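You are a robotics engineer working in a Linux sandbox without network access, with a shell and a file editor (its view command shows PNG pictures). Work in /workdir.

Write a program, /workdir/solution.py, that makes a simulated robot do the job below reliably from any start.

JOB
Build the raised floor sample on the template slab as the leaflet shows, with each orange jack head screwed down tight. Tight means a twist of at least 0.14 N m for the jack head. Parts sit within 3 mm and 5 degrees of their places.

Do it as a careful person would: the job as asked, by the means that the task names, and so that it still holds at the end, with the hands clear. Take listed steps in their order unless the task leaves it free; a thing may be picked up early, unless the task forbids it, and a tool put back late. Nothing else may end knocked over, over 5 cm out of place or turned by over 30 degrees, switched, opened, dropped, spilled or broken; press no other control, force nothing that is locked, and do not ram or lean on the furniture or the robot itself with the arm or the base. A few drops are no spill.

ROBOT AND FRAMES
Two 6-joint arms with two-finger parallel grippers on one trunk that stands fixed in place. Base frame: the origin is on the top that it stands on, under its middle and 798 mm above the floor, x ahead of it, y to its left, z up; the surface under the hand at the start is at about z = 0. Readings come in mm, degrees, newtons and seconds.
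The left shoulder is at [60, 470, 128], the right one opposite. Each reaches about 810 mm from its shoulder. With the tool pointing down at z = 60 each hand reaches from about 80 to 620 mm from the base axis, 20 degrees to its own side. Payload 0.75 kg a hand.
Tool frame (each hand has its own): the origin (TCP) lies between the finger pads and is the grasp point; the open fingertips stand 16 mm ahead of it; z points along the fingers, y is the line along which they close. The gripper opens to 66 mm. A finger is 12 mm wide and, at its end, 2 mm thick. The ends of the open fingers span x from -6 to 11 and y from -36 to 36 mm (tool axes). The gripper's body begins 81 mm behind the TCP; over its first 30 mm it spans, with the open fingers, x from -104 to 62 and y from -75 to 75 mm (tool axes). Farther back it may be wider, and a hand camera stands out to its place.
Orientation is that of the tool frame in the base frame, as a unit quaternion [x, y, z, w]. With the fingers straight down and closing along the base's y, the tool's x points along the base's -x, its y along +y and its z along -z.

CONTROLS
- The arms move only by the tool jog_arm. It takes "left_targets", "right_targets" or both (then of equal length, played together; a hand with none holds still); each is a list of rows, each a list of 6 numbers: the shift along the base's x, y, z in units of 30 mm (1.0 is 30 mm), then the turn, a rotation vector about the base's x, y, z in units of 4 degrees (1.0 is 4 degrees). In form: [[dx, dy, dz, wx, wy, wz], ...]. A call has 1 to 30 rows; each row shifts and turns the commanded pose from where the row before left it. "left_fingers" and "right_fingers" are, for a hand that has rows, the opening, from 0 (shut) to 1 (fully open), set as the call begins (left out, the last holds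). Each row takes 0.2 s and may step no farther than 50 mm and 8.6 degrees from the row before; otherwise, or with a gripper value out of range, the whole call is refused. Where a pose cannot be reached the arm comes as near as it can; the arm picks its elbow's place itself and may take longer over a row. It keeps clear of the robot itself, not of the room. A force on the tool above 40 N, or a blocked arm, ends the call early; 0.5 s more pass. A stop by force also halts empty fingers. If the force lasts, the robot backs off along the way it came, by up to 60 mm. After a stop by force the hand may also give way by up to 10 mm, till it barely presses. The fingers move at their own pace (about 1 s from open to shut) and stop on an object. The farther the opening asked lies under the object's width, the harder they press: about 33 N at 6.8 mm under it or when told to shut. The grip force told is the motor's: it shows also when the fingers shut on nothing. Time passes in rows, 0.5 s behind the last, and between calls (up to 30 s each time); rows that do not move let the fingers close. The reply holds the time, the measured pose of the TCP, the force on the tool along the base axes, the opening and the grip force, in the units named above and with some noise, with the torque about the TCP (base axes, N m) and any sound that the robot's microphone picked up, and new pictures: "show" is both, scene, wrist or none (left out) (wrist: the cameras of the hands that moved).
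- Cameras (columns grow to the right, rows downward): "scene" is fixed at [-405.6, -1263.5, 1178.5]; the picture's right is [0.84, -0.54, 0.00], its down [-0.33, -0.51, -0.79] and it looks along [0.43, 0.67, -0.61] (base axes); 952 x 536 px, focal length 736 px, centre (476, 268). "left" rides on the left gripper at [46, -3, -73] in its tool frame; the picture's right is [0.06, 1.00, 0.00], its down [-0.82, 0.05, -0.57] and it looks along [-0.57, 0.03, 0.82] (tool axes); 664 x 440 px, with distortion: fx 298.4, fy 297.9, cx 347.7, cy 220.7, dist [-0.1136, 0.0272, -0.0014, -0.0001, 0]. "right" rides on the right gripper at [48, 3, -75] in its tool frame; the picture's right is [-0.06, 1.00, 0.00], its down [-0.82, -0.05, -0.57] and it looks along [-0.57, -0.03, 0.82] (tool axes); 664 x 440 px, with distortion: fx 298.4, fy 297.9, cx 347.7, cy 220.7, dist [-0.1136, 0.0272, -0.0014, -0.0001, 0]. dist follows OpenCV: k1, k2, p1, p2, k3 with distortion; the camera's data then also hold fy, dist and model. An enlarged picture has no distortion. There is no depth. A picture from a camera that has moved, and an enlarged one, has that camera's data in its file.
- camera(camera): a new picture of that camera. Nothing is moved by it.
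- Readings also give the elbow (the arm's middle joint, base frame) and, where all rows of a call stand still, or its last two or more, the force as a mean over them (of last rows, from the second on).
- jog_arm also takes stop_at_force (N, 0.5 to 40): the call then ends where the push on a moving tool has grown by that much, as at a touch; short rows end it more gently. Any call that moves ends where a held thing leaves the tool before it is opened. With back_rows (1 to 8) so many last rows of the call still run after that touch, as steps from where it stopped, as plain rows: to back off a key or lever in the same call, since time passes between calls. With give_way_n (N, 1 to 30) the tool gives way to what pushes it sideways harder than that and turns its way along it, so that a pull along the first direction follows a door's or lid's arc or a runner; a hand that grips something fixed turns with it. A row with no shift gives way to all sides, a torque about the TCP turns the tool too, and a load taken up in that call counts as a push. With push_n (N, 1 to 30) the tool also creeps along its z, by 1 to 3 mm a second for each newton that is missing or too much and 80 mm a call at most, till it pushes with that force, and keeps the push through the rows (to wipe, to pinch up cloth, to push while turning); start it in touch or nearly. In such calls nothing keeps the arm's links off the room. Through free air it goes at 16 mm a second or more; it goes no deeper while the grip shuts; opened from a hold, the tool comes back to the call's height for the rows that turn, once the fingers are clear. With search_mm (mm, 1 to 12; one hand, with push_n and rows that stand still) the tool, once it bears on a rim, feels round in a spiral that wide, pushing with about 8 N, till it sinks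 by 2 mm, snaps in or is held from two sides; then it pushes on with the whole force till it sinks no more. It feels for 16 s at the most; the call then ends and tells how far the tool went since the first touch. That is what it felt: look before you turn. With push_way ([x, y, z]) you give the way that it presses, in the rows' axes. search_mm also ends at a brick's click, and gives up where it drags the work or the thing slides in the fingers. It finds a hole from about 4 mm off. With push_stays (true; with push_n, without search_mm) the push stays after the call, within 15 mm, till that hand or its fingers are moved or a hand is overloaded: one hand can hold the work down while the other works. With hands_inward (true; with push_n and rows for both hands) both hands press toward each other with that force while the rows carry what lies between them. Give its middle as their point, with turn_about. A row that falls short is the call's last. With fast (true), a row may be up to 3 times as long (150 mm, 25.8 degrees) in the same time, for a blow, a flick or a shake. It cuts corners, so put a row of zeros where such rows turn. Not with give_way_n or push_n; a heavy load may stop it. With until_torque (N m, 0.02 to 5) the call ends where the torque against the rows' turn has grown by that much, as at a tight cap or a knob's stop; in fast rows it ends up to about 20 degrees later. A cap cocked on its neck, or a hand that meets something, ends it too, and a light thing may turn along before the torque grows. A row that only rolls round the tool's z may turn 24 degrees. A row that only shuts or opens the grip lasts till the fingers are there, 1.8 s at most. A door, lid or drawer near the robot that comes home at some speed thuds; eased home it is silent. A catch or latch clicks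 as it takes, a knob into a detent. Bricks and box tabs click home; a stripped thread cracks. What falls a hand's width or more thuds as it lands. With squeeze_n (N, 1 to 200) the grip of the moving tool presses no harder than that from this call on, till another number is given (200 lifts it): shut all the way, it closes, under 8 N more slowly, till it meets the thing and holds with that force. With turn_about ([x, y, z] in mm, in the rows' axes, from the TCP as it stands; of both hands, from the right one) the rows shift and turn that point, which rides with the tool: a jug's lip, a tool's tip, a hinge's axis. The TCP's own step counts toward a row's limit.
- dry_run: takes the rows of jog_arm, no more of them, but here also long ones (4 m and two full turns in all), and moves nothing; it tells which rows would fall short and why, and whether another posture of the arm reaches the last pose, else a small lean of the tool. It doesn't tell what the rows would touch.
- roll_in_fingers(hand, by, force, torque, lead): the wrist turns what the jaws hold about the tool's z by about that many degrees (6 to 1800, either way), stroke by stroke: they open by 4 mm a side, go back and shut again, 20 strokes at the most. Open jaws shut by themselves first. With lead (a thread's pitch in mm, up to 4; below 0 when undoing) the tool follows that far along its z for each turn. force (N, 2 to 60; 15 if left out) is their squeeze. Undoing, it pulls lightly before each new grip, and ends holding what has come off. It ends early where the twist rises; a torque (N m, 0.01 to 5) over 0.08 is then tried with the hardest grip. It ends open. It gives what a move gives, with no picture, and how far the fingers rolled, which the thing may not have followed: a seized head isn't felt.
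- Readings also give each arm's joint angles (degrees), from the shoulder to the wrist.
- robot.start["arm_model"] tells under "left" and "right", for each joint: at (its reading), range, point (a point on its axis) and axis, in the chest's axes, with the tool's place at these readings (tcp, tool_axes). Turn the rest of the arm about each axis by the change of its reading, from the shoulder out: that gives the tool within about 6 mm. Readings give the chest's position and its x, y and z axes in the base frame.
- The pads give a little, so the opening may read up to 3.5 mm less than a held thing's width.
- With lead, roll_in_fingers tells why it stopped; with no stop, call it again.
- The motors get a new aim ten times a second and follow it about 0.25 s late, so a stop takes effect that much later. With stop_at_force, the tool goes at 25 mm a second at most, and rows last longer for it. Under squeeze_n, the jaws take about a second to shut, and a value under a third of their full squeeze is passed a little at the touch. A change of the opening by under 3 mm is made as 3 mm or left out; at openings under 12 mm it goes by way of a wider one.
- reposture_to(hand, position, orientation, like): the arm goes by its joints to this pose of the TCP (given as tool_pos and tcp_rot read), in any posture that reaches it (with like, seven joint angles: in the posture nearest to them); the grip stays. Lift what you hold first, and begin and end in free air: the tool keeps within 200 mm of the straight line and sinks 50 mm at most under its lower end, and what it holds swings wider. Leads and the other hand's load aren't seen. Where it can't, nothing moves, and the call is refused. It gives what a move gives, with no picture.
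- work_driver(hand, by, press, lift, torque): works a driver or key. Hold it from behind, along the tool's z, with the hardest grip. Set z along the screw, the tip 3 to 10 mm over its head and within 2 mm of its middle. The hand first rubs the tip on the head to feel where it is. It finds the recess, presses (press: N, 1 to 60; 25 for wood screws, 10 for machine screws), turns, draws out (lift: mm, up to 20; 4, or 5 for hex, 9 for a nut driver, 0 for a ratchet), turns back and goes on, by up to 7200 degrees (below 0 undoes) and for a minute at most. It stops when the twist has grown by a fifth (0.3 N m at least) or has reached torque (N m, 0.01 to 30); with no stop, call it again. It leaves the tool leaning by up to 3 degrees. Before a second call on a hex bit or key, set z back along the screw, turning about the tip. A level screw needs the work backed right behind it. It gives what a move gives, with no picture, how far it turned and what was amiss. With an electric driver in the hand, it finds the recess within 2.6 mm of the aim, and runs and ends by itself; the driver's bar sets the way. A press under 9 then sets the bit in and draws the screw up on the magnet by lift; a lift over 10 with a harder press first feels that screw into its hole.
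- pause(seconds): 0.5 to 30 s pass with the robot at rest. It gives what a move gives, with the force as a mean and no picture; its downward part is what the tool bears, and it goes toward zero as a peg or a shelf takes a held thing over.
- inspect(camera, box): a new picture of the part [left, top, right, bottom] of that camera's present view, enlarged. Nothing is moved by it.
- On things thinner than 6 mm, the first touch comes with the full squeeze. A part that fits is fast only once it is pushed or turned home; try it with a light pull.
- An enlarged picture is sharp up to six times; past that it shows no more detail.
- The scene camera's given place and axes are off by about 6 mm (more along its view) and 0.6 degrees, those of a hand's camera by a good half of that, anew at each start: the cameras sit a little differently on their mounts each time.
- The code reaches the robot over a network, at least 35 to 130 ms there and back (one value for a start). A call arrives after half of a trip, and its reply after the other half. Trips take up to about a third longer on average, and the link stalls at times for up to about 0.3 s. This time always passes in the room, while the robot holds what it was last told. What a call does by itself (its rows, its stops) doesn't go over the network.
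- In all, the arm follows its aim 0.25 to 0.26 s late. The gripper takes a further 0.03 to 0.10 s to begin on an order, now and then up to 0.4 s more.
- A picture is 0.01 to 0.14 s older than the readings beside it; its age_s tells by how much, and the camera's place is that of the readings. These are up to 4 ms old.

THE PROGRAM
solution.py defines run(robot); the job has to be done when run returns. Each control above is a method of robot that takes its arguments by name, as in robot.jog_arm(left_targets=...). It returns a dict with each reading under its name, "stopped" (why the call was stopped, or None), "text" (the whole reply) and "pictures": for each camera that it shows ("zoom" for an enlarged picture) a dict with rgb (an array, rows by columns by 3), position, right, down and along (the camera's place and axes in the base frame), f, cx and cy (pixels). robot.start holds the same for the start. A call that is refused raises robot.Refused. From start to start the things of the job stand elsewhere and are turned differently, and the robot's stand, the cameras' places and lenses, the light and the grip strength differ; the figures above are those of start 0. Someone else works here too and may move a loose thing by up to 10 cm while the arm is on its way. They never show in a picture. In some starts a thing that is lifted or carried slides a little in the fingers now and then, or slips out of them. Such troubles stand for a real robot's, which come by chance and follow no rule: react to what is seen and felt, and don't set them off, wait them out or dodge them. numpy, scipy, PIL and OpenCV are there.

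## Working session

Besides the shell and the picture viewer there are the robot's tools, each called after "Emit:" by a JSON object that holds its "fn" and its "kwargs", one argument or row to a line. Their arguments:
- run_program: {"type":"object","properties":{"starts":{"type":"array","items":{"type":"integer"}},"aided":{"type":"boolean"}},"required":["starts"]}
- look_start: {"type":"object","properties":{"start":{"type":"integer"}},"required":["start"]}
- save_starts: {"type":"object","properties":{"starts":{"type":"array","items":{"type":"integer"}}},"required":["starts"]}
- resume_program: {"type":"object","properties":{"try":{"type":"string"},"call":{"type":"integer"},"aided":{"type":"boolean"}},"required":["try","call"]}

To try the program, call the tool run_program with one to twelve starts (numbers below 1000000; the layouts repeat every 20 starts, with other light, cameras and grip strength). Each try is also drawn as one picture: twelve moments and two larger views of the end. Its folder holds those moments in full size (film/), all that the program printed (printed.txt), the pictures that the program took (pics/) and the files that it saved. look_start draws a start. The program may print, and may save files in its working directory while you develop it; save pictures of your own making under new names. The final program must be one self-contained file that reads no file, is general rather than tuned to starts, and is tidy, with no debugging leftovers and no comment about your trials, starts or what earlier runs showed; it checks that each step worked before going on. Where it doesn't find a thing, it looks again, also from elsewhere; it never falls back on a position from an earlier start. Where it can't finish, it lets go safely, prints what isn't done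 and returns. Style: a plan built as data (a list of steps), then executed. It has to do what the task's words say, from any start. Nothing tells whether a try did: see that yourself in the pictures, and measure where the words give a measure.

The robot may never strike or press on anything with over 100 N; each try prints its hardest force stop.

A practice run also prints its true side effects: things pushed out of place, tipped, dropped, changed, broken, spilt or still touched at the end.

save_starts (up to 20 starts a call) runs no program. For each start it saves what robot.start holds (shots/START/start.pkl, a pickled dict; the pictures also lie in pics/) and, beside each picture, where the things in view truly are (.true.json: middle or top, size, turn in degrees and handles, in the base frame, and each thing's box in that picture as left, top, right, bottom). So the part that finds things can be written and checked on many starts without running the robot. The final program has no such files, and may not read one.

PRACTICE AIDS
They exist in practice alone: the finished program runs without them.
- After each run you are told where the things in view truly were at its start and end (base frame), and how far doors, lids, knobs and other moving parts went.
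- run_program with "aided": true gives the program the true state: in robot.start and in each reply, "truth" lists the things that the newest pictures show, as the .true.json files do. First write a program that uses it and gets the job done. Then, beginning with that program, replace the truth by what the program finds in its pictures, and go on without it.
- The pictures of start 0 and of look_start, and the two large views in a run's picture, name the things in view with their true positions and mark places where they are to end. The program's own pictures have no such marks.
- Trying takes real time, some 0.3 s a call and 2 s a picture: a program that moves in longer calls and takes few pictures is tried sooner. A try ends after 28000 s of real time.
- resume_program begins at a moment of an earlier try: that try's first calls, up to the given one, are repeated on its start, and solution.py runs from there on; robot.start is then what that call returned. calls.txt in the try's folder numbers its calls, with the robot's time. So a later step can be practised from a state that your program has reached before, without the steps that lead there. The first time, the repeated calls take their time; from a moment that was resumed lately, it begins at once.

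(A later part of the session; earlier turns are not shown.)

```bash
cd /workdir; cat src/d_fit.py src/d_search.py
```

```text
# ---------------------------------------------------------------- fitting models to pictures


def tone(rgb):
    """Colour as two log ratios, which shade hardly changes, and a lightly weighted log brightness.

    Light that bleaches a reddish face is taken off first, and the red that the camera has cut is put back.
    """
    r, g, b = np.moveaxis(rgb, -1, 0)
    reddish = np.clip(5 - 10 * (g - b) / np.maximum(r - b, 1), 0, 1)
    r = r + reddish * np.maximum(r - 200, 0) ** 2 / 40
    glare = reddish * np.maximum(np.minimum(r - 150, (b - 0.19 * r) / 0.81), 0)
    r, g, b = np.log(np.maximum([r, g, b] - glare, 0) + 14.0)
    return np.stack([r - g, b - g, 0.25 * np.log(rgb + 14.0).mean(-1)], -1)


TONES = tone(COLOURS)


class View:
    """A picture without distortion, and the pose T of its camera."""

    def __init__(self, picture, gains=1.0):
        self.f, self.centre = picture["f"], np.array([picture["cx"], picture["cy"]]) - 0.5
        axes = np.c_[picture["right"], picture["down"], picture["along"]]
        self.T = pose(picture["position"], Rotation.from_matrix(axes).as_matrix())
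        self.image = cv2.GaussianBlur((picture["rgb"] * gains).astype(np.float32), (0, 0), 1.0)
        self.size = np.array(self.image.shape[1::-1])
        self.blind = []

    @property
    def eye(self):
        return self.T[:3, 3]

    def project(self, points):
        local = apply(inv(self.T), points)
        return self.centre + self.f * local[..., :2] / np.maximum(local[..., 2:], 1e-3)

    def rays(self, pixels):
        xy = (np.asarray(pixels, float) - self.centre) / self.f
        return unit(np.concatenate([xy, np.ones_like(xy[..., :1])], -1)) @ self.T[:3, :3].T

    def on_level(self, pixels, z):
        rays = self.rays(pixels)
        return self.eye + rays * (z - self.eye[2]) / np.minimum(rays[..., 2:], -1e-3)

    def inside(self, pixels, margin=4):
        return ((pixels > margin) & (pixels < self.size - 1 - margin)).all(-1)

    def sample(self, pixels):
        grid = pixels.astype(np.float32)
        colours = cv2.remap(self.image, grid[..., 0], grid[..., 1], cv2.INTER_CUBIC, borderMode=cv2.BORDER_REPLICATE)
        return np.maximum(colours, 0)

    def hidden(self, pixels):
        """Which pixels the hand covers; its solids are kept in the camera's frame."""
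        return cast([(solids, self.T @ T) for solids, T in self.blind], self.eye, self.rays(pixels))[3] >= 0


@dataclass
class Edges:
    """Points where a model should show an edge in a view, and the edges found across each of them."""
    view: View
    points: np.ndarray
    across: np.ndarray
    start: np.ndarray
    worth: np.ndarray
    offsets: np.ndarray
    merits: np.ndarray


def find_edges(view, bodies, others, reach, spacing):
    """Look up to reach pixels to either side of every visible edge of the bodies."""
    points, along = [np.zeros((0, 3))], [np.zeros((0, 3))]
    for solids, T in bodies:
        eye = apply(inv(T), view.eye)
        for solid in solids:
            for p, d in solid.outline(eye, spacing / view.f):
                points.append(apply(T, p))
                along.append(d @ T[:3, :3].T)
    points, along = np.vstack(points), np.vstack(along)
    pixels = view.project(points)
    keep = view.inside(pixels) & ((points - view.eye) @ view.T[:3, 2] > 20)
    points, along, pixels = points[keep], along[keep], pixels[keep]
    along = unit(view.project(points + 0.1 * along) - pixels)
    across = np.c_[-along[:, 1], along[:, 0]]
    distance = np.linalg.norm(points - view.eye, axis=1)
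    sides = [cast(bodies + others, view.eye, view.rays(pixels + s * across)) for s in (-0.2, 0.2, -2.5, 2.5)]
    (d0, m0, n0, _), (d1, m1, n1, _) = sides[:2]
    near = 0.5 + 4 * np.sqrt(distance / view.f)
    keep = (np.abs(np.minimum(d0, d1) - distance) < near) & ~view.hidden(pixels)
    with np.errstate(invalid="ignore"):
        keep &= (m0 != m1) | ((n0 * n1).sum(1) < 0.7) | (np.abs(d0 - d1) > near)
    alone = np.all([(a[1] == b[1]) & ((a[2] * b[2]).sum(1) > 0.5) for a, b in zip(sides[:2], sides[2:])], axis=0)
    if not keep.any():
        return None
    points, pixels, along, across, m0, m1, alone = (a[keep] for a in (points, pixels, along, across, m0, m1, alone))
    span = np.arange(-int(reach) - 4, int(reach) + 5)
    line = pixels[:, None] + span[:, None] * across[:, None]
    profile = sum(view.sample(line + s * along[:, None]) for s in (-2.0, 0.0, 2.0)) / 3
    slope = np.linalg.norm(profile[:, 2:] - profile[:, :-2], axis=2)
    before, here, after = slope[:, 1:-3], slope[:, 2:-2], slope[:, 3:-1]
    peak = (here >= before) & (here > after) & view.inside(line[:, 3:-3], 2)
    offsets = span[3:-3] + 0.5 * (before - after) / np.minimum(before - 2 * here + after, -1e-6) * peak
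    tones = tone(profile)
    change = tones[:, 6:] - tones[:, :-6]
    wanted = TONES[m1] - TONES[m0]
    contrast = np.linalg.norm(wanted, axis=1)
    agreement = np.maximum((change * unit(wanted)[:, None]).sum(2), 0)
    coloured = (np.minimum(agreement / np.minimum(0.5 * contrast + 1e-6, 0.25)[:, None], 1)
                * agreement / (np.linalg.norm(change, axis=2) + 1e-6))
    crease = (contrast < 0.13) | (m0 == UNKNOWN) | (m1 == UNKNOWN)
    strength = here / (here + 0.04 * profile[:, 3:-3].mean(2) + 3)
    merits = peak * strength ** 2 * np.where(crease[:, None], 0.4, coloured)
    best = np.argsort(-merits, axis=1)[:, :5]
    return Edges(view, points, across, pixels, np.where(crease, 0.4, 1.0) * np.where(alone, 1.0, 0.15),
                 np.take_along_axis(offsets, best, 1), np.take_along_axis(merits, best, 1))


def edge_terms(edges, M, pivot, width):
    """For the model moved by M: each point's way to its edge, the trust in it and its derivative."""
    view, points = edges.view, apply(M, edges.points)
    pixels = view.project(points)
    ways = edges.offsets - ((pixels - edges.start) * edges.across).sum(1)[:, None]
    weights = edges.merits * np.exp(-0.5 * (ways / width) ** 2)
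    total = weights.sum(1)
    way = (weights * ways).sum(1) / (total + 1e-12)
    gradient = np.c_[view.f * edges.across, -((pixels - view.centre) * edges.across).sum(1)] @ view.T[:3, :3].T
    gradient /= ((points - view.eye) @ view.T[:3, 2])[:, None]
    return way, total / (total + 0.12), np.c_[gradient, np.radians(np.cross(points - pivot, gradient))]


@dataclass
class Fit:
    """The motion that lays a model on the pictures, and how well they bear it out."""
    M: np.ndarray
    support: float
    count: float
    information: np.ndarray


def fit(views, bodies, others, spread, pivot, reach, spacing=6.0):
    """Move the bodies as one, within the given spread (shifts, then turns about the pivot), onto their edges.

    reach is how far from its place in the pictures the model may start, in mm at the bodies.
    """
    prior = np.diag(1.0 / np.square(spread))
    M, found, information = np.eye(4), [], np.zeros((6, 6))
    scales = [view.f / norm(view.eye - bodies[0][1][:3, 3]) for view in views]
    widest = max(reach * max(scales), 4.0)
    stages = max(2, int(np.ceil(np.log(widest / 1.5) / np.log(3))))
    ladder = np.geomspace(widest, 1.5, stages + 1)
    for wide, narrow in zip(ladder, ladder[1:]):
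        moved = [(solids, M @ T) for solids, T in bodies]
        found = [(find_edges(view, moved, others, max(1.3 * wide * scale / max(scales), 4), spacing), scale)
                 for view, scale in zip(views, scales)]
        found = [(edges, scale / max(scales)) for edges, scale in found if edges]
        if not found:
            return Fit(M, 0.0, 0.0, information)
        further = np.eye(4)
        for width in np.geomspace(0.7 * wide, 0.6 * narrow, 7):
            centre = apply(further @ M, pivot)
            information, pull = np.zeros((6, 6)), np.zeros(6)
            for edges, share in found:
                own = max(width * share, 0.9)
                way, trust, J = edge_terms(edges, further, centre, own)
                weighted = J.T * trust * edges.worth / (1.5 * own) ** 2
                information, pull = information + weighted @ J, pull + weighted @ way
            so_far = np.r_[centre - pivot, rotvec(further @ M)]
            further = motion(np.linalg.solve(information + prior, pull - prior @ so_far), centre) @ further
        M = further @ M
    trust = np.concatenate([edge_terms(edges, further, pivot, 1.3)[1] for edges, _ in found])
    weight = np.concatenate([edges.worth for edges, _ in found])
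    return Fit(M, float(trust @ weight / weight.sum()), float(trust @ weight), information)



# ---------------------------------------------------------------- finding things in a picture

CELL = 2.5
TABLE = np.array([(150.0, -720.0), (720.0, 720.0)])


def paint(canvas, low, points, value):
    """Fill the outline of the points on a map whose first cell lies at low."""
    cells = np.round((points[:, 1::-1] - low[::-1]) / CELL * 8).astype(np.int32)
    cv2.fillConvexPoly(canvas, cv2.convexHull(cells), float(value), shift=3)


class Relief:
    """The heights of some bodies over the table, each grown sideways by the margin."""

    def __init__(self, bodies, margin=0.0):
        self.heights = np.zeros(((TABLE[1] - TABLE[0]) / CELL).astype(int), np.float32)
        for corners in sorted((apply(T, solid.corners) for solids, T in bodies for solid in solids),
                              key=lambda corners: corners[:, 2].max()):
            paint(self.heights, TABLE[0], corners, corners[:, 2].max())
        size = 2 * int(margin / CELL) + 1
        self.heights = cv2.dilate(self.heights, cv2.getStructuringElement(cv2.MORPH_ELLIPSE, (size, size)))
        self.levels = np.unique(self.heights)

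    def under(self, points):
        cells = np.clip(np.round((points[..., :2] - TABLE[0]) / CELL), 0, np.array(self.heights.shape) - 1).astype(int)
        return self.heights[cells[..., 0], cells[..., 1]]

    def clearance(self, points):
        return float((points[..., 2] - self.under(points)).min())


def evidence(view, material, known, low, high, level):
    """A map of the view on a level: which way the colour comes nearer to the material's, and how near it is."""
    grid = np.stack(np.meshgrid(*(np.arange(a, b, CELL) for a, b in zip(low, high)), [level], indexing="ij"), -1)
    pixels = view.project(grid[:, :, 0])
    unlike = np.linalg.norm(tone(view.sample(np.clip(pixels, -1, 2000))) - TONES[material], axis=2)
    slope = -np.dstack(np.gradient(cv2.GaussianBlur(unlike, (0, 0), 0.8)))
    slope /= np.linalg.norm(slope, axis=2, keepdims=True) + 0.02
    coarse = pixels[::2, ::2].reshape(-1, 2)
    free = view.inside(coarse)
    free[free] = ~view.hidden(coarse[free]) & (cast(known, view.eye, view.rays(coarse[free]))[3] < 0)
    free = np.kron(free.reshape(pixels[::2, ::2].shape[:2]), np.ones((2, 2)))[:len(pixels), :pixels.shape[1], None]
    return (np.dstack([slope, np.clip(1.5 - unlike / 0.4, -1, 1)]) * free).astype(np.float32)


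def stencil(kind, T, eye, level, centre, half):
    """What the evidence around the centre is like if a thing of the kind lies at T."""
    mask = np.zeros((2 * half + 1, 2 * half + 1), np.float32)
    for solid in kind.solids:
        rays = apply(T, solid.corners) - eye
        paint(mask, centre[:2] - half * CELL, eye + rays * (level - eye[2]) / rays[:, 2:], 1)
    slope = np.dstack(np.gradient(cv2.GaussianBlur(mask, (0, 0), 0.8)))
    return np.dstack([0.7 * slope / np.linalg.norm(slope, axis=2).sum(), 0.3 * mask / mask.sum()]).astype(np.float32)


@dataclass
class Find:
    """A pose at which a thing may lie, with how well its outline and its edges suit the picture."""
    kind: Kind
    T: np.ndarray
    likeness: float
    support: float = 0.0

    @property
    def middle(self):
        return apply(self.T, self.kind.middle)

    @property
    def score(self):
        return (self.likeness + self.support) / 2 - (0.05 if tilt_of(self.T) > 30 else 0.0)


def refit(view, kind, T, others, shift, turn, spin, reach):
    """Fit one thing, starting from T; it may be shifted, tilted and spun by about so much."""
    spread = [shift] * 3 + [turn, turn, 0.01 if kind.round and tilt_of(T) < 20 else spin]
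    found = fit([view], [(kind.solids, T)], others, spread, apply(T, kind.middle), reach, 4)
    return found.M @ T, found.support * min(found.count / 15, 1)


def likeliest(fits):
    return max(fits, key=lambda pair: pair[1])


def search(view, kind, known, ground, area, most, expected=None, least=0.45):
    """Find things of a kind within the area. The known bodies are passed over; the ground bears things."""
    step = min(np.degrees(8 / kind.radius), 18)
    yaws = [0] if kind.round else np.arange(0, kind.symmetry - step / 2, step)
    half, play, level = int(1.3 * kind.radius / CELL) + 3, 8, MAT_HEIGHT + kind.face
    rim = half + play
    field = evidence(view, kind.material, known, area[0] - rim * CELL, area[1] + (rim + 1) * CELL, level)
    relief = Relief(known + ground)

    def place(cell):
        return np.r_[area[0] + CELL * cell, level]

    def along_sight(point, z):
        return view.eye + (point - view.eye) * (z - view.eye[2]) / (point[2] - view.eye[2])

    def alighted(T, cell):
        """The resting pose T on the line of sight through the cell, as low as the things under it allow."""
        for z in relief.levels:
            there = shifted(T, np.r_[along_sight(place(cell), z + kind.face)[:2], z])
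            if z > 130 or relief.under(apply(there, kind.core)).max() <= z:
                break
        return there

    def scores(T, cell):
        patch = field[cell[0]:cell[0] + 2 * rim + 1, cell[1]:cell[1] + 2 * rim + 1]
        return cv2.matchTemplate(patch, stencil(kind, T, view.eye, level, place(cell), half), cv2.TM_CCORR)

    def matched(T, cell):
        table = scores(alighted(T, cell), cell)
        best = np.unravel_index(table.argmax(), table.shape)
        return Find(kind, alighted(T, cell + best - play), float(table.max()))

    def fitted(guess):
        T, support = refit(view, kind, guess.T, known + ground, 5, 3, 8, 9)
        cell = cell_of(T)
        return Find(kind, T, float(scores(T, cell)[play - 1:play + 2, play - 1:play + 2].max()), support)

    def cell_of(T):
        cell = np.round((along_sight(apply(T, kind.middle), level)[:2] - area[0]) / CELL).astype(int)
        return np.clip(cell, 0, np.array(field.shape[:2]) - 2 * rim - 1)

    blurred = cv2.GaussianBlur(field, (0, 0), 1.0)
    rough = np.max([cv2.matchTemplate(blurred, stencil(kind, kind.resting(yaw=yaw), UP * 1e5, 0, np.zeros(3), half),
                                      cv2.TM_CCORR) for yaw in yaws], axis=0)[play:-play, play:-play]
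    peaks = np.argwhere((rough == ndimage.maximum_filter(rough, int(1.2 * kind.radius / CELL))) & (rough > least / 2))
    finds = [] if expected is None else [fitted(Find(kind, expected, 0.0))]
    for cell in sorted(peaks, key=lambda cell: -rough[tuple(cell)])[:most]:
        ways = [[kind.resting(yaw=yaw) for yaw in yaws]]
        ways += [[kind.resting(tumble, yaw) for yaw in np.arange(0, 360, step)] for tumble in kind.tumbles]
        tried = []
        for way in ways:
            guess = max((matched(T, cell) for T in way), key=lambda find: find.likeness)
            if guess.likeness > max([least] + [find.likeness - 0.03 for find in tried]):
                tried.append(fitted(guess))
            if guess.likeness < least - 0.15 or any(find.score > 0.75 for find in tried):
                break
        finds += sorted(tried, key=lambda find: find.score)[-1:]
    return sorted(finds, key=lambda find: -find.score)
```

```bash
cd /workdir; cat src/e_arm.py src/f_site.py
```

```text
# ---------------------------------------------------------------- arms

UPPER_ARM, FOREARM, HAND = np.array([60.0, 0.0, 300.0]), 300.0, 200.0
JOINT_RANGE = np.array([(-172, 172), (-100, 67), (33, 164), (-172, 172), (12, 123), (-170, 170)], float)
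DOWN, FULL_OPENING, ROW_UNITS = rot((0, 180, 0)), 66.0, np.array([30.0, 30, 30, 4, 4, 4])
JOINT_STIFFNESS = 4800.0    # N mm for each degree, at the shoulder and the elbow
PRELOAD = 14.0              # N that keep a foot in its pocket while its head is turned
FREE_TWIST, TIGHT_TWIST = 0.11, 0.33    # N m as the wrist reads them, its own friction included


def about_y(angle):
    return rot((0, angle, 0))


def about_z(angle):
    return rot((0, 0, angle))


def forward(q, shoulder):
    """The tool's pose at the joint angles q."""
    upper = about_z(q[0]) @ about_y(q[1])
    lower = upper @ about_y(q[2])
    hand = lower @ about_z(q[3]) @ about_y(q[4]) @ about_z(q[5])
    return pose(shoulder + upper @ UPPER_ARM + FOREARM * lower[:, 2] + HAND * hand[:, 2], hand)


def backward(T, shoulder):
    """Joint angles for a pose of the tool, elbow up; out of reach, those of the stretched arm."""
    wrist = T[:3, 3] - HAND * T[:3, 2] - shoulder
    upper, bend = norm(UPPER_ARM), np.degrees(np.arctan2(UPPER_ARM[0], UPPER_ARM[2]))
    span = min(norm(wrist), upper + FOREARM)
    at_shoulder, at_elbow = np.degrees(np.arccos(np.clip([
        (upper ** 2 + span ** 2 - FOREARM ** 2) / (2 * upper * span),
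        (upper ** 2 + FOREARM ** 2 - span ** 2) / (2 * upper * FOREARM)], -1, 1)))
    heading, slope = np.degrees([np.arctan2(wrist[1], wrist[0]), np.arctan2(norm(wrist[:2]), wrist[2])])
    q = [heading, slope - at_shoulder - bend, 180 - at_elbow + bend]
    R = (about_z(q[0]) @ about_y(q[1] + q[2])).T @ T[:3, :3]
    return np.r_[q, np.degrees([np.arctan2(R[1, 2], R[0, 2]), np.arccos(np.clip(R[2, 2], -1, 1)),
                                np.arctan2(R[2, 1], -R[2, 0])])]


def pointing(position, yaw=0.0, lean=0.0):
    """A tool pose with the fingers down; at yaw 0 the camera looks along x, and a lean lifts its view."""
    return pose(position, about_z(yaw) @ about_y(-lean) @ DOWN)


@dataclass
class Sighting:
    """Where the camera saw the slab at a reading of the tool, and how surely."""
    reading: np.ndarray
    slab: np.ndarray
    weight: np.ndarray


class Calibration:
    """How an arm differs from its readings: joint offsets, the place of its base, the camera's mount."""

    SPREAD = np.array([1.0, 1.0, 1.0, 4.0, 3.0, 4.0, 100, 100, 3, 0.5, 0.5, 10, 3.5, 3.5, 6.0, 0.4, 0.4, 0.4])

    def __init__(self, values, shoulder, mount):
        self.values, self.shoulder, self.offsets = values, shoulder, values[:6]
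        self.base, self.camera = motion(values[6:12], shoulder), mount @ pose(values[12:15], rot(values[15:]))

    def tool(self, reading):
        return self.base @ forward(backward(reading, self.shoulder) + self.offsets, self.shoulder)

    def joints(self, T):
        return backward(inv(self.base) @ T, self.shoulder) - self.offsets


class Arm:
    """One arm with its camera. Poses are true ones: the calibration turns them into readings and back."""

    def __init__(self, robot, name):
        self.robot, self.name, self.side = robot, name, 1 if name == "left" else -1
        self.shoulder = np.array([60.0, 470.0 * self.side, 128.0])
        self.take(robot.start)
        hangs = norm(rotvec(self.reading[:3, :3] @ DOWN.T)) < 3     # then it is commanded straight down, and sags
        self.aim = pose(self.reading[:3, 3], DOWN) if hangs else self.reading
        self.lens = robot.start["pictures"][name]
        self.mount = inv(self.reading) @ View(self.lens).T
        self.forget()

    def forget(self):
        self.model = Calibration(np.zeros(len(Calibration.SPREAD)), self.shoulder, self.mount)
        self.sightings, self.fingertips, self.gains = [], None, np.ones(3)

    def take(self, reply):
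        turn = Rotation.from_quat(reply[self.name + "_tcp_rot"]).as_matrix()
        self.reading = pose(reply[self.name + "_tool_pos"], turn)
        self.opening, self.thrust = reply[self.name + "_grip_width"], reply[self.name + "_wrist_force"][2]
        self.twist, self.reply = reply[self.name + "_torque"][2], reply

    @property
    def tool(self):
        return self.model.tool(self.reading)

    @property
    def command(self):
        return self.model.tool(self.aim)

    def leeway(self, T):
        """How far the joint nearest to its limit stays from it; below zero the pose is out of reach."""
        q = self.model.joints(T)
        return float(min((q - JOINT_RANGE[:, 0]).min(), (JOINT_RANGE[:, 1] - q).min()))

    def within_reach(self, T):
        """The pose, drawn toward the shoulder as far as it takes to reach it."""
        toward = unit((self.shoulder - T[:3, 3] + HAND * T[:3, 2]) * (1, 1, 0))
        for _ in range(60):
            if self.model.joints(T)[2] > JOINT_RANGE[2, 0] + 2:
                break
            T = shifted(T, 4 * toward)
        return T

    def readings(self, start, goal, pace):
        """Readings on the straight way from one to the true goal, the wrist rolling the way its joint allows."""
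        ends = [start, forward(self.model.joints(goal), self.shoulder)]
        rolls = [backward(T, self.shoulder)[5] for T in ends]
        first, last = (T[:3, :3] @ about_z(-roll) for T, roll in zip(ends, rolls))
        swing, shift = rotvec(last @ first.T), ends[1][:3, 3] - start[:3, 3]
        for count in itertools.count(max(1, int(np.ceil(norm(shift) / pace)))):
            way = [pose(start[:3, 3] + s * shift, rot(swing * s) @ first @ about_z(np.interp(s, (0, 1), rolls)))
                   for s in np.linspace(0, 1, count + 1)]
            if max(norm(difference(b, a)[3:]) for a, b in zip(way, way[1:])) <= min(8.4, 1 + pace / 4):
                return way[1:]

    def jog(self, steps, opening=None, **options):
        """Shift and turn the command by these steps, one to a row; tells whether no awaited torque has ended them."""
        if opening is not None:
            options[self.name + "_fingers"] = float(np.clip(opening / FULL_OPENING, 0, 1))
        for first in range(0, len(steps), 30):
            some = np.array(steps[first:first + 30], float)
            self.take(self.robot.jog_arm(**{self.name + "_targets": (some / ROW_UNITS).tolist()}, **options))
            if self.reply["stopped"] or any("out of reach" in key for key in self.reply):
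                self.aim, why = self.reading, self.reply["stopped"] or "out of reach"
                if "until_torque" in options and "torque" in why:
                    return False
                raise Mishap(f"the {self.name} arm stopped: {why}")
            for step in some:
                self.aim = nudged(self.aim, step)
        return True

    def move(self, *poses, pace=45.0, rest=0, **options):
        """Go through the poses in straight lines, pace mm to a row."""
        way = [self.aim]
        for T in poses:
            way += self.readings(way[-1], T, pace)
        return self.jog([difference(b, a) for a, b in zip(way, way[1:])] + [np.zeros(6)] * rest, **options)

    def grip(self, opening):
        self.jog([np.zeros(6)], opening)

    def rise(self, height):
        self.move(*(self.within_reach(raised(self.command, h)) for h in (height / 2, height)), pace=14, rest=1)

    def descend(self, goal):
        """Come down on the goal through free air in stages, making up for the lag that each one shows."""
        bias = np.zeros(6)
        for height in (38, 20, 8, 0, 0, 0):
            stage = self.within_reach(raised(goal, height))
            self.move(self.within_reach(nudged(stage, bias)), pace=9)
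            miss = difference(self.tool, stage)
            if height < 30 and miss[2] > 6 and self.thrust > 8:
                raise Mishap("the fingers met something")
            if height == 0 and miss[2] < 1.2:
                break
            bias -= 0.8 * np.clip(miss, -10, 10)

    def lower(self, goal, rim, push, lever=30.0):
        """Feel down toward the goal, steering while above the rim, till the tool bears with the push.

        The lever is how far from the tool the aim matters. Tells how far above the goal it has stopped.
        """
        bias, free, dawdles = difference(self.command, goal) * (0, 0, 1, 0, 0, 0), [], 0
        self.move(self.within_reach(nudged(goal, bias)), pace=20)
        for _ in range(60):
            miss = difference(self.tool, goal)
            above = miss[2] - rim
            if above > 2 and self.thrust < 6 or not free:
                free.append(self.thrust)
            if self.thrust - np.median(free[-6:]) > push + 4 * (above > 3) or miss[2] < -4:
                break
            step = np.clip((above - 4) / 3, 2, 7)
            if above > -1:
                bias -= np.clip(miss, -3, 3) * (0.7, 0.7, 0, 0.5, 0.5, 0.5)
                if above < 5 and norm(miss[:2]) + lever * np.radians(abs(miss[5])) > 1.3 and dawdles < 6:
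                    step, dawdles = 0.7, dawdles + 1
            bias[2] -= step
            self.move(nudged(goal, bias), pace=8)
        return miss[2]

    def bear(self, force):
        """Bend shoulder and elbow alone, so that a tool that is held up presses straight down with that much more."""
        q = backward(self.aim, self.shoulder)
        levers = norm((self.reading[:3, 3] - self.shoulder)[:2]), FOREARM * np.sin(np.radians(q[1] + q[2]))
        q[1:3] += force * np.array(levers) / JOINT_STIFFNESS
        self.jog([difference(forward(q, self.shoulder), self.aim) / 3] * 3)

    def turn(self, angle, **options):
        """Turn the tool clockwise about the upright, the command keeping its lead on it."""
        start, lead = self.tool, difference(self.command, self.tool)
        angles = np.linspace(0, angle, 1 + int(np.ceil(angle / 5)))[1:]
        return self.move(*(nudged(nudged(start, np.r_[np.zeros(5), -a]), lead) for a in angles), **options)

    def stroke(self, sweep):
        """Screw what the fingers hold on by up to sweep degrees, in small steps wherever it may resist.

        Tells how far it went, and whether it has become tight.
        """
        start, turned, easy = yaw_of(self.tool), 0.0, 0
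        self.bear(PRELOAD)
        for _ in range(50):
            easy = easy + 1 if self.twist < FREE_TWIST else 0
            if easy < 4:
                self.turn(3)
            elif not self.turn(sweep - turned, until_torque=0.15):
                self.bear(PRELOAD)
                easy = 0
            turned = wrap(start - yaw_of(self.tool) - sweep / 2) + sweep / 2
            if self.twist > TIGHT_TWIST or turned > sweep - 4:
                break
        tight = self.twist > TIGHT_TWIST
        self.bear(-0.6 * PRELOAD)
        return turned, tight

    def look(self, focus=None, radius=0.0):
        """A view from the hand: all it sees, or enlarged to a ball of that radius around the focus."""
        size = np.array(self.lens["rgb"].shape[1::-1])
        centre, half = size / 2, size / 2
        if focus is not None:
            local = apply(inv(self.tool @ self.model.camera), focus)
            half = size / 2 * np.clip(self.lens["f"] * radius / local[2] / (size[1] / 2), 0.2, 1)
            centre = (self.lens["cx"], self.lens["cy"]) + self.lens["f"] * local[:2] / local[2]
            centre = np.clip(centre, half, size - half)
        box = [int(round(v)) for v in np.r_[centre - half, centre + half]]
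        return self.view_of(self.robot.inspect(camera=self.name, box=box)["pictures"]["zoom"])

    def view_of(self, picture):
        view = View(picture, self.gains)
        view.reading, view.T = self.reading, self.tool @ self.model.camera
        view.blind = [(finger_cover(self.opening), inv(self.model.camera))]
        return view

    def balance(self, view):
        """Set the camera's colour gains so that the grey fingers look grey."""
        pixels = np.mgrid[8:view.size[0]:8, 8:view.size[1]:8].reshape(2, -1).T
        fingers = [(finger_wedges(self.opening, 70, -1.5), view.T @ inv(self.model.camera))]
        colours = view.sample(pixels[cast(fingers, view.eye, view.rays(pixels))[3] >= 0][None])[0]
        gains = self.gains * COLOURS[FINGER] / (np.median(colours, axis=0) + 1)
        self.gains = gains / gains.mean()

    def sight_fingers(self, view):
        """Find the open fingertips before the light slab; this ties the camera to the hand."""
        tips = finger_wedges(self.opening, 22)
        for tip in tips:
            tip.lines = [line for line in tip.lines if max(line[0][2], line[1][2]) > FINGERTIP[2] - 1]
        behind = [([box((-300, 300), (-300, 300), (100, 110), PINE, False)], np.eye(4))]
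        view.T, view.blind = self.mount, []
        found = fit([view], [(tips, np.eye(4))], behind, [4, 4, 7, 0.4, 0.4, 0.4], view.eye, 10)
        if found.support > 0.4:
            self.fingertips = apply(inv(self.mount) @ found.M, FINGERTIP)
        return found

    def sight_slab(self, view, slab, others, doubt):
        """Fit the slab in a view whose camera may be turned by doubt degrees, starting from many such turns."""
        bodies, read, reach = [(SLAB.solids, slab)], view.T, 3 + 0.035 * norm(view.eye - slab[:3, 3])

        def fitted(camera, spread, pivot, reach):
            view.T = camera
            found = fit([view], bodies, others, np.repeat(spread, 3), pivot, reach)
            return found, inv(found.M) @ camera

        turns = itertools.product(np.arange(-doubt, doubt + 1, 3), repeat=2)
        rough = [fitted(read @ pose(rotation=rot((*turn, 0))), (6, 2), read[:3, 3], reach)[1] for turn in turns]
        _, camera = max((fitted(T, (20, 5), slab[:3, 3], 4) for T in rough), key=lambda pair: pair[0].support)
        found, camera = fitted(camera, (20, 5), slab[:3, 3], 3)
        covariance = np.linalg.inv(found.information + 1e-3 * np.eye(6)) + np.diag(np.square([0.2] * 3 + [0.06] * 3))
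        return Sighting(view.reading, inv(camera) @ slab, np.linalg.cholesky(np.linalg.inv(covariance)).T), found

    def calibrate(self, slab):
        """Find the calibration that agrees with the sightings, dropping those that the others speak against."""
        def misfit(values):
            model = Calibration(values, self.shoulder, self.mount)
            terms = [s.weight @ difference(model.tool(s.reading) @ model.camera @ s.slab, slab) for s in self.sightings]
            if self.fingertips is not None:
                terms.append((apply(model.camera, self.fingertips) - FINGERTIP) / 0.4)
            return np.concatenate([values / Calibration.SPREAD] + terms)

        best = least_squares(misfit, self.model.values, method="lm")
        self.model = Calibration(best.x, self.shoulder, self.mount)
        misses = np.linalg.norm(best.fun[len(best.x):][:6 * len(self.sightings)].reshape(-1, 6), axis=1)
        if len(misses) > 4 and misses.max() > 5:
            del self.sightings[misses.argmax()]
            self.calibrate(slab)


# ---------------------------------------------------------------- what is known of the table


@dataclass(eq=False)
class Part:
    kind: Kind
    T: np.ndarray
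    sight: tuple = (0, 0, 0)    # the line along which it was last seen
    place: tuple = None         # where on the slab it sits, once it does
    way: "Way" = None           # how it got there

    @property
    def body(self):
        return self.kind.solids, self.T

    @property
    def middle(self):
        return apply(self.T, self.kind.middle)

    @property
    def toppled(self):
        return tilt_of(self.T) > 25


def levelled(T, z):
    return flat(T[0, 3], T[1, 3], z, yaw_of(T))


class Site:
    """The slab, what is built on it and the parts that still lie about."""

    def __init__(self, slab):
        self.slab, self.parts = Part(SLAB, slab, place=(0, 0, 0)), []
        self.ground, self.leaflet = (GROUND, slab), (LEAFLET, slab)
        self.failures = []      # poses of a hand at which the present step has failed
        self.phantoms = []      # points at which a part was sought in vain

    def loose(self, kind):
        return [part for part in self.parts if part.kind is kind and part.place is None]

    def strays(self, kind):
        """The loose parts that lie on the slab."""
        return [part for part in self.loose(kind) if (abs(apply(inv(self.slab.T), part.middle)[:2]) < (110, 145)).all()]

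    def built(self):
        return [self.slab] + [part for part in self.parts if part.place is not None]

    def at(self, kind, place):
        return next((part for part in self.parts if part.kind is kind and part.place == place), None)

    def bodies(self, *without):
        return [self.ground, self.leaflet] + [part.body for part in [self.slab] + self.parts if part not in without]

    def seat(self, kind, place):
        """The pose for a part at a place: as drawn, but drawn toward where the pegs below it were seen."""
        below = LAYERS[:LAYERS.index(kind)]
        height = sum(layer.pegs[0][2] for layer in below) - (THREAD_LENGTH if HEAD in below else 0)
        T = self.slab.T @ flat(place[0], place[1], height, place[2])
        pegs = np.vstack([apply(part.T, part.kind.pegs) for part in self.built() if part.kind is below[-1]])
        sockets = apply(T, kind.sockets)
        pegs = pegs[np.linalg.norm(pegs[None] - sockets[:, None], axis=2).argmin(1)]
        shift = np.clip(pegs - sockets, -2, 2) * (0.6, 0.6, 0.3)
        span, skew = sockets[-1] - sockets[0], shift[-1] - shift[0]
        spin = np.degrees(np.cross(span, skew)[2] / max(span @ span, 1))
        return nudged(T, np.r_[shift.mean(0), 0, 0, spin])

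    def let_fall(self, part):
        """Guess where a part has come to lie that has left the fingers: straight below."""
        T = shifted(part.kind.resting(yaw=yaw_of(part.T)), part.middle * (1, 1, 0))
        part.T = raised(T, Relief(self.bodies(part)).under(apply(T, part.kind.core)).max())

    def locate(self, view, part):
        """Follow the slab, which may have slid; returns the correction that the view's pose needs near the part."""
        built = self.built()
        marks = [other for other in built if other is not part]

        def fitted(start, spread, reach):
            bodies = [(mark.kind.solids, start @ mark.T) for mark in marks]
            found = fit([view], bodies, self.bodies(*marks), spread, part.middle, reach, 5)
            return found.M @ start, found.support * min(found.count / 25, 1)

        wide = [12, 12, 2, 0.3, 0.3, 4], 22
        M, support = fitted(np.eye(4), [2, 2, 1, 0.3, 0.3, 0.4], 5)
        if support < 0.58:
            M, support = likeliest([(M, support + 0.03), fitted(np.eye(4), *wide)])
        if support < 0.42:
            starts = (flat(x, y, 0) for x, y in itertools.product(range(-90, 91, 30), repeat=2))
            M, support = likeliest(fitted(start, *wide) for start in starts)
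            if support < 0.62:
                raise Mishap("the slab isn't seen where it was")
        slide = levelled(M @ self.slab.T, self.slab.T[2, 3]) @ inv(self.slab.T)
        for other in built:
            other.T = slide @ other.T
        return slide @ inv(M)

    def search(self, view, kind, centre, half, most, sought=None):
        """Find parts of a kind around the centre, passing over the known ones save the one that is sought."""
        area = np.clip([centre[:2] - half, centre[:2] + half], *TABLE)
        others = [part for part in [self.slab] + self.parts if part is not sought]
        known = [part for part in others if part.place is None or part.kind.material == kind.material]
        ground = [self.ground] + [part.body for part in others if part not in known]
        masked, twins = [self.leaflet] + [part.body for part in known], [part for part in others if part.kind is kind]
        return [find for find in search(view, kind, masked, ground, area, most, sought and sought.T)
                if all(norm(np.cross(twin.middle - view.eye, unit(find.middle - view.eye))) > 0.6 * kind.width
                       for twin in twins)]

    def credit(self, find):
        """How far a find is to be believed."""
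        heights = Relief([part.body for part in self.parts]).under(apply(find.T, find.kind.core))
        taken = (heights > find.middle[2] - 4).mean() > 0.25
        return find.score - taken - 0.08 * sum(norm(point - find.middle) < 30 for point in self.phantoms)
```

```bash
cd /workdir; cat src/g_plan.py
```

```text
# ---------------------------------------------------------------- choosing how to hold things

HOVER, HEADROOM, GAP, NARROW_GAP = 55.0, 25.0, 7.5, 3.8
CLUTTER_HEIGHT, CLEAR_WIDTH, SHOULDER_RADIUS = 58.0, 470.0, 115.0


def lattice(x, y, z):
    return np.array(list(itertools.product(*(np.linspace(a, b, 1 + int(np.ceil((b - a) / 14))) for a, b in (x, y, z)))))


# Points on the gripper's body, its camera and the wrist, in the tool frame.
HAND_BODY = np.vstack([lattice((-104, 62), (-75, 75), (z, z)) for z in (-81, -111)]
                      + [lattice((x, x), (-24, 24), (z, z)) for x, z in ((63, -61), (76, -80))]
                      + [lattice((-45, 45), (-45, 45), (-200, -200))])


def finger_points(opening):
    wedges = [wedge.corners.reshape(2, 4, 3) for wedge in finger_wedges(opening, 80)]
    return np.vstack([tip + s * (root - tip) for tip, root in wedges for s in np.linspace(0, 1, 11)])


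def grips(kind):
    """The poses of the tool on an upright part, each with what its offset from the middle costs."""
    return [(pose((offset, 0, kind.hold), about_y(-lean) @ DOWN) @ pose(-np.array(kind.pad)), (offset / 15) ** 2)
            for offset in kind.offsets for lean in np.linspace(-kind.lean, kind.lean, 13)
            if lean >= 0 or not offset]


def blindness(T, sight):
    """What it costs that the hand's camera doesn't look along this line."""
    return (1 + unit(T[:2, 0]) @ unit(np.array(sight[:2]))) * min(norm(sight[:2]) / 60, 1.5)


class Judge:
    """Tells what a pose of a hand costs in lean, reach, nearness to things and failures; inf if it can't be taken."""

    def __init__(self, site, kind, *without):
        self.relief, self.bare = (Relief(site.bodies(*without), margin) for margin in (3.0, 0.0))
        self.slab, self.failures = site.slab.T, np.reshape(site.failures, (-1, 4, 4))
        self.openings = [min(kind.width + 2 * gap, FULL_OPENING) for gap in (GAP, NARROW_GAP)]
        self.fingers = [finger_points(opening) for opening in self.openings]

    def room(self, T):
        """The opening that suits a pose, narrow between near things, and what the nearness costs the fingers."""
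        clearance = self.relief.clearance(apply(T, self.fingers[0]))
        if clearance > -4:
            return self.openings[0], max(3 - clearance, 0)
        return self.openings[1], 12 if self.bare.clearance(apply(T, self.fingers[1])) > -4 else np.inf

    def __call__(self, arm, T, rise):
        lean = 180 - tilt_of(T)
        if lean > 52 or abs(T[2, 1]) > 0.25:
            return np.inf
        leeway = arm.leeway(T)
        leeway = min(leeway, arm.leeway(raised(T, rise))) if leeway > 0 else leeway
        if leeway <= 0:
            return np.inf
        points = apply(T, HAND_BODY)
        beside = np.abs(apply(inv(self.slab), points)[:, 1]) > CLEAR_WIDTH
        body = (points[:, 2] - np.maximum(self.relief.under(points), beside * CLUTTER_HEIGHT)).min()
        shoulder = np.linalg.norm((points - arm.shoulder)[:, :2], axis=1).min() - SHOULDER_RADIUS
        if body < 3 or shoulder < -25:
            return np.inf
        failures = (np.linalg.norm((self.failures - T)[:, :2] / (0.4, 0.4, 0.3, 30), axis=(1, 2)) < 1).sum()
        return ((lean / 15) ** 2 + 40 * T[2, 1] ** 2 + 0.3 * max(15 - leeway, 0) + self.room(T)[1]
                + 0.3 * max(18 - body, 0) + 0.6 * max(-shoulder, 0) + 6 * failures + abs(arm.model.joints(T)[5]) / 300)

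    def outlook(self, T):
        """What it costs that the camera looks away from the slab."""
        return blindness(T, self.slab[:3, 3] - T[:3, 3])


@dataclass
class Way:
    """How a part gets to its seat: which arm takes it, by which grip, and the tool's pose at both ends."""
    cost: float
    part: Part = None
    arm: "Arm" = None
    grip: np.ndarray = None
    pick: np.ndarray = None
    put: np.ndarray = None


def cheapest(options):
    return min(options, key=lambda option: option[0])


def picks(site, arms, part):
    """For each arm and grip, the cost and the pose of the best way to take the part, once it is upright."""
    judge = Judge(site, part.kind, part)
    T = flat(*part.middle[:2], MAT_HEIGHT + 30) if part.toppled else part.T
    tools = [[T @ turn @ grip for turn in part.kind.turns] for grip, _ in grips(part.kind)]
    return [cheapest((judge(arm, tool, HOVER - 15) + 0.4 * blindness(tool, part.sight), tool) for tool in ways)
            for arm in arms for ways in tools]


def puts(site, arms, kind, seat, *without):
    """For each arm and grip, the cost and the pose of the best way to hold a part in the seat."""
    judge = Judge(site, kind, *without, *[part for part in site.built() if part.kind is kind is BOARD])
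    return [cheapest((judge(arm, tool, kind.depth + 15) + judge.outlook(tool) + cost, tool)
                     for tool in (seat @ turn @ grip for turn in kind.turns))
            for arm in arms for grip, cost in grips(kind)]


def best_way(part, arms, takings, puttings):
    choices = [(arm, grip) for arm in arms for grip, _ in grips(part.kind)]
    return min((Way(taking[0] + putting[0], part, arm, grip, taking[1], putting[1])
                for (arm, grip), taking, putting in zip(choices, takings, puttings)), key=lambda way: way.cost)


def allot(site, arms, kind, places):
    """Share the loose parts out among the places that are still open; returns the way to the first place."""
    parts = site.strays(kind) or site.loose(kind)
    takings = [picks(site, arms, part) for part in parts]
    puttings = [puts(site, arms, kind, site.seat(kind, place), *parts) for place in places[:len(parts)]]
    ways = [[best_way(part, arms, taking, putting) for part, taking in zip(parts, takings)] for putting in puttings]
    costs = [[min(way.cost, 200 if row is ways[0] else 100) for way in row] for row in ways]
    return ways[0][linear_sum_assignment(costs)[1][0]]


def righting(site, arms, part):
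    """The way to take a toppled part so that the hand can stand it up."""
    judge, grasp, axis = Judge(site, part.kind, part), apply(part.T, (0, 0, part.kind.hold)), part.T[:3, 2]
    tools = [pointing(grasp, heading_of(axis) + turn, lean) for turn in (0, 180) for lean in range(-45, 46, 5)]
    return min((Way(judge(arm, tool, HOVER - 15) + ((180 - tilt_of(inv(part.T) @ tool)) / 15) ** 2,
                    part, arm, inv(part.T) @ tool, tool) for arm in arms for tool in tools), key=lambda way: way.cost)


def shifting(site, arms, part):
    """The way to take an upright part only to put it down elsewhere."""
    takings = picks(site, arms, part)
    return best_way(part, arms, takings, [(0, None)] * len(takings))


def setting_down(site, arm, part, held):
    """The tool's pose for putting a held part on a free piece of the mat toward the slab, as upright as it can be."""
    kind, grip = part.kind, inv(held)
    judge, relief = Judge(site, kind, part), Relief(site.bodies(part), 22.0)
    outline = lattice(*zip(kind.corners.min(0) * (1, 1, 0), kind.corners.max(0) * (1, 1, 0)))
    spots = [site.ground[1] @ flat(x, y, -SLAB_HEIGHT, yaw) for x in range(-90, 201, 30)
             for y in range(-380, 381, 30) for yaw in range(0, 360, 45)]
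    spots = [T for T in spots if np.abs(relief.under(apply(T, outline)) - MAT_HEIGHT).max() < 1]
    spots.sort(key=lambda T: norm(T[:3, 3] - (2 * part.middle + site.slab.middle) / 3))
    lean, hinge = 180 - tilt_of(grip), unit(np.cross(UP, grip[:3, 2]))
    options = [(np.inf, None)]
    for left in {max(lean - most, 0) for most in (30, 38, 45, 50)}:
        lying, cost = kind.resting(hinge * left), (left / 20) ** 2 + 20 * (left > kind.steady)
        options += [(judge(arm, tool, 30) + cost + norm(difference(tool, arm.tool)) / 150, tool)
                    for tool in (T @ lying @ grip for T in spots[:400])]
    return cheapest(options)


def reaching(site, arms, part, point, most_lean):
    """The arm, the first one by choice, and the pose that bring a tool to a point on a part as upright as can be."""
    judge = Judge(site, part.kind, part, *site.built())
    cost, arm, tool = cheapest(
        (judge(arm, tool, 0) + 4 * (lean / most_lean) ** 2 + 0.3 * judge.outlook(tool) + arms.index(arm), arm, tool)
        for arm in arms for lean in np.linspace(0, most_lean, 5) for yaw in range(0, 360, 30)
        for tool in [pointing(point, yaw, lean)])
    if cost == np.inf:
        raise Mishap(f"no hand reaches the {part.kind.name}")
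    return arm, tool


def winding(site, arms, part):
    """The arm, its first pose and the angle of the strokes for a jack head; at far reach they are short and lean."""
    judge, point = Judge(site, part.kind, part, *site.built()), apply(part.T, (0, 0, part.kind.hold))
    for (lean, sweep), arm in itertools.product(((0, 300), (3, 120), (6, 120), (10, 100)), arms):
        heading = heading_of(point - arm.shoulder)
        tools = [pointing(point, heading + turn, lean) for turn in np.linspace(sweep / 2, -sweep / 2, 7)]
        if all(judge(arm, tool, 20) < np.inf and arm.leeway(tool) > 6 for tool in tools):
            return arm, tools[0], sweep
    raise Mishap(f"no hand can turn the {part.kind.name}")
```

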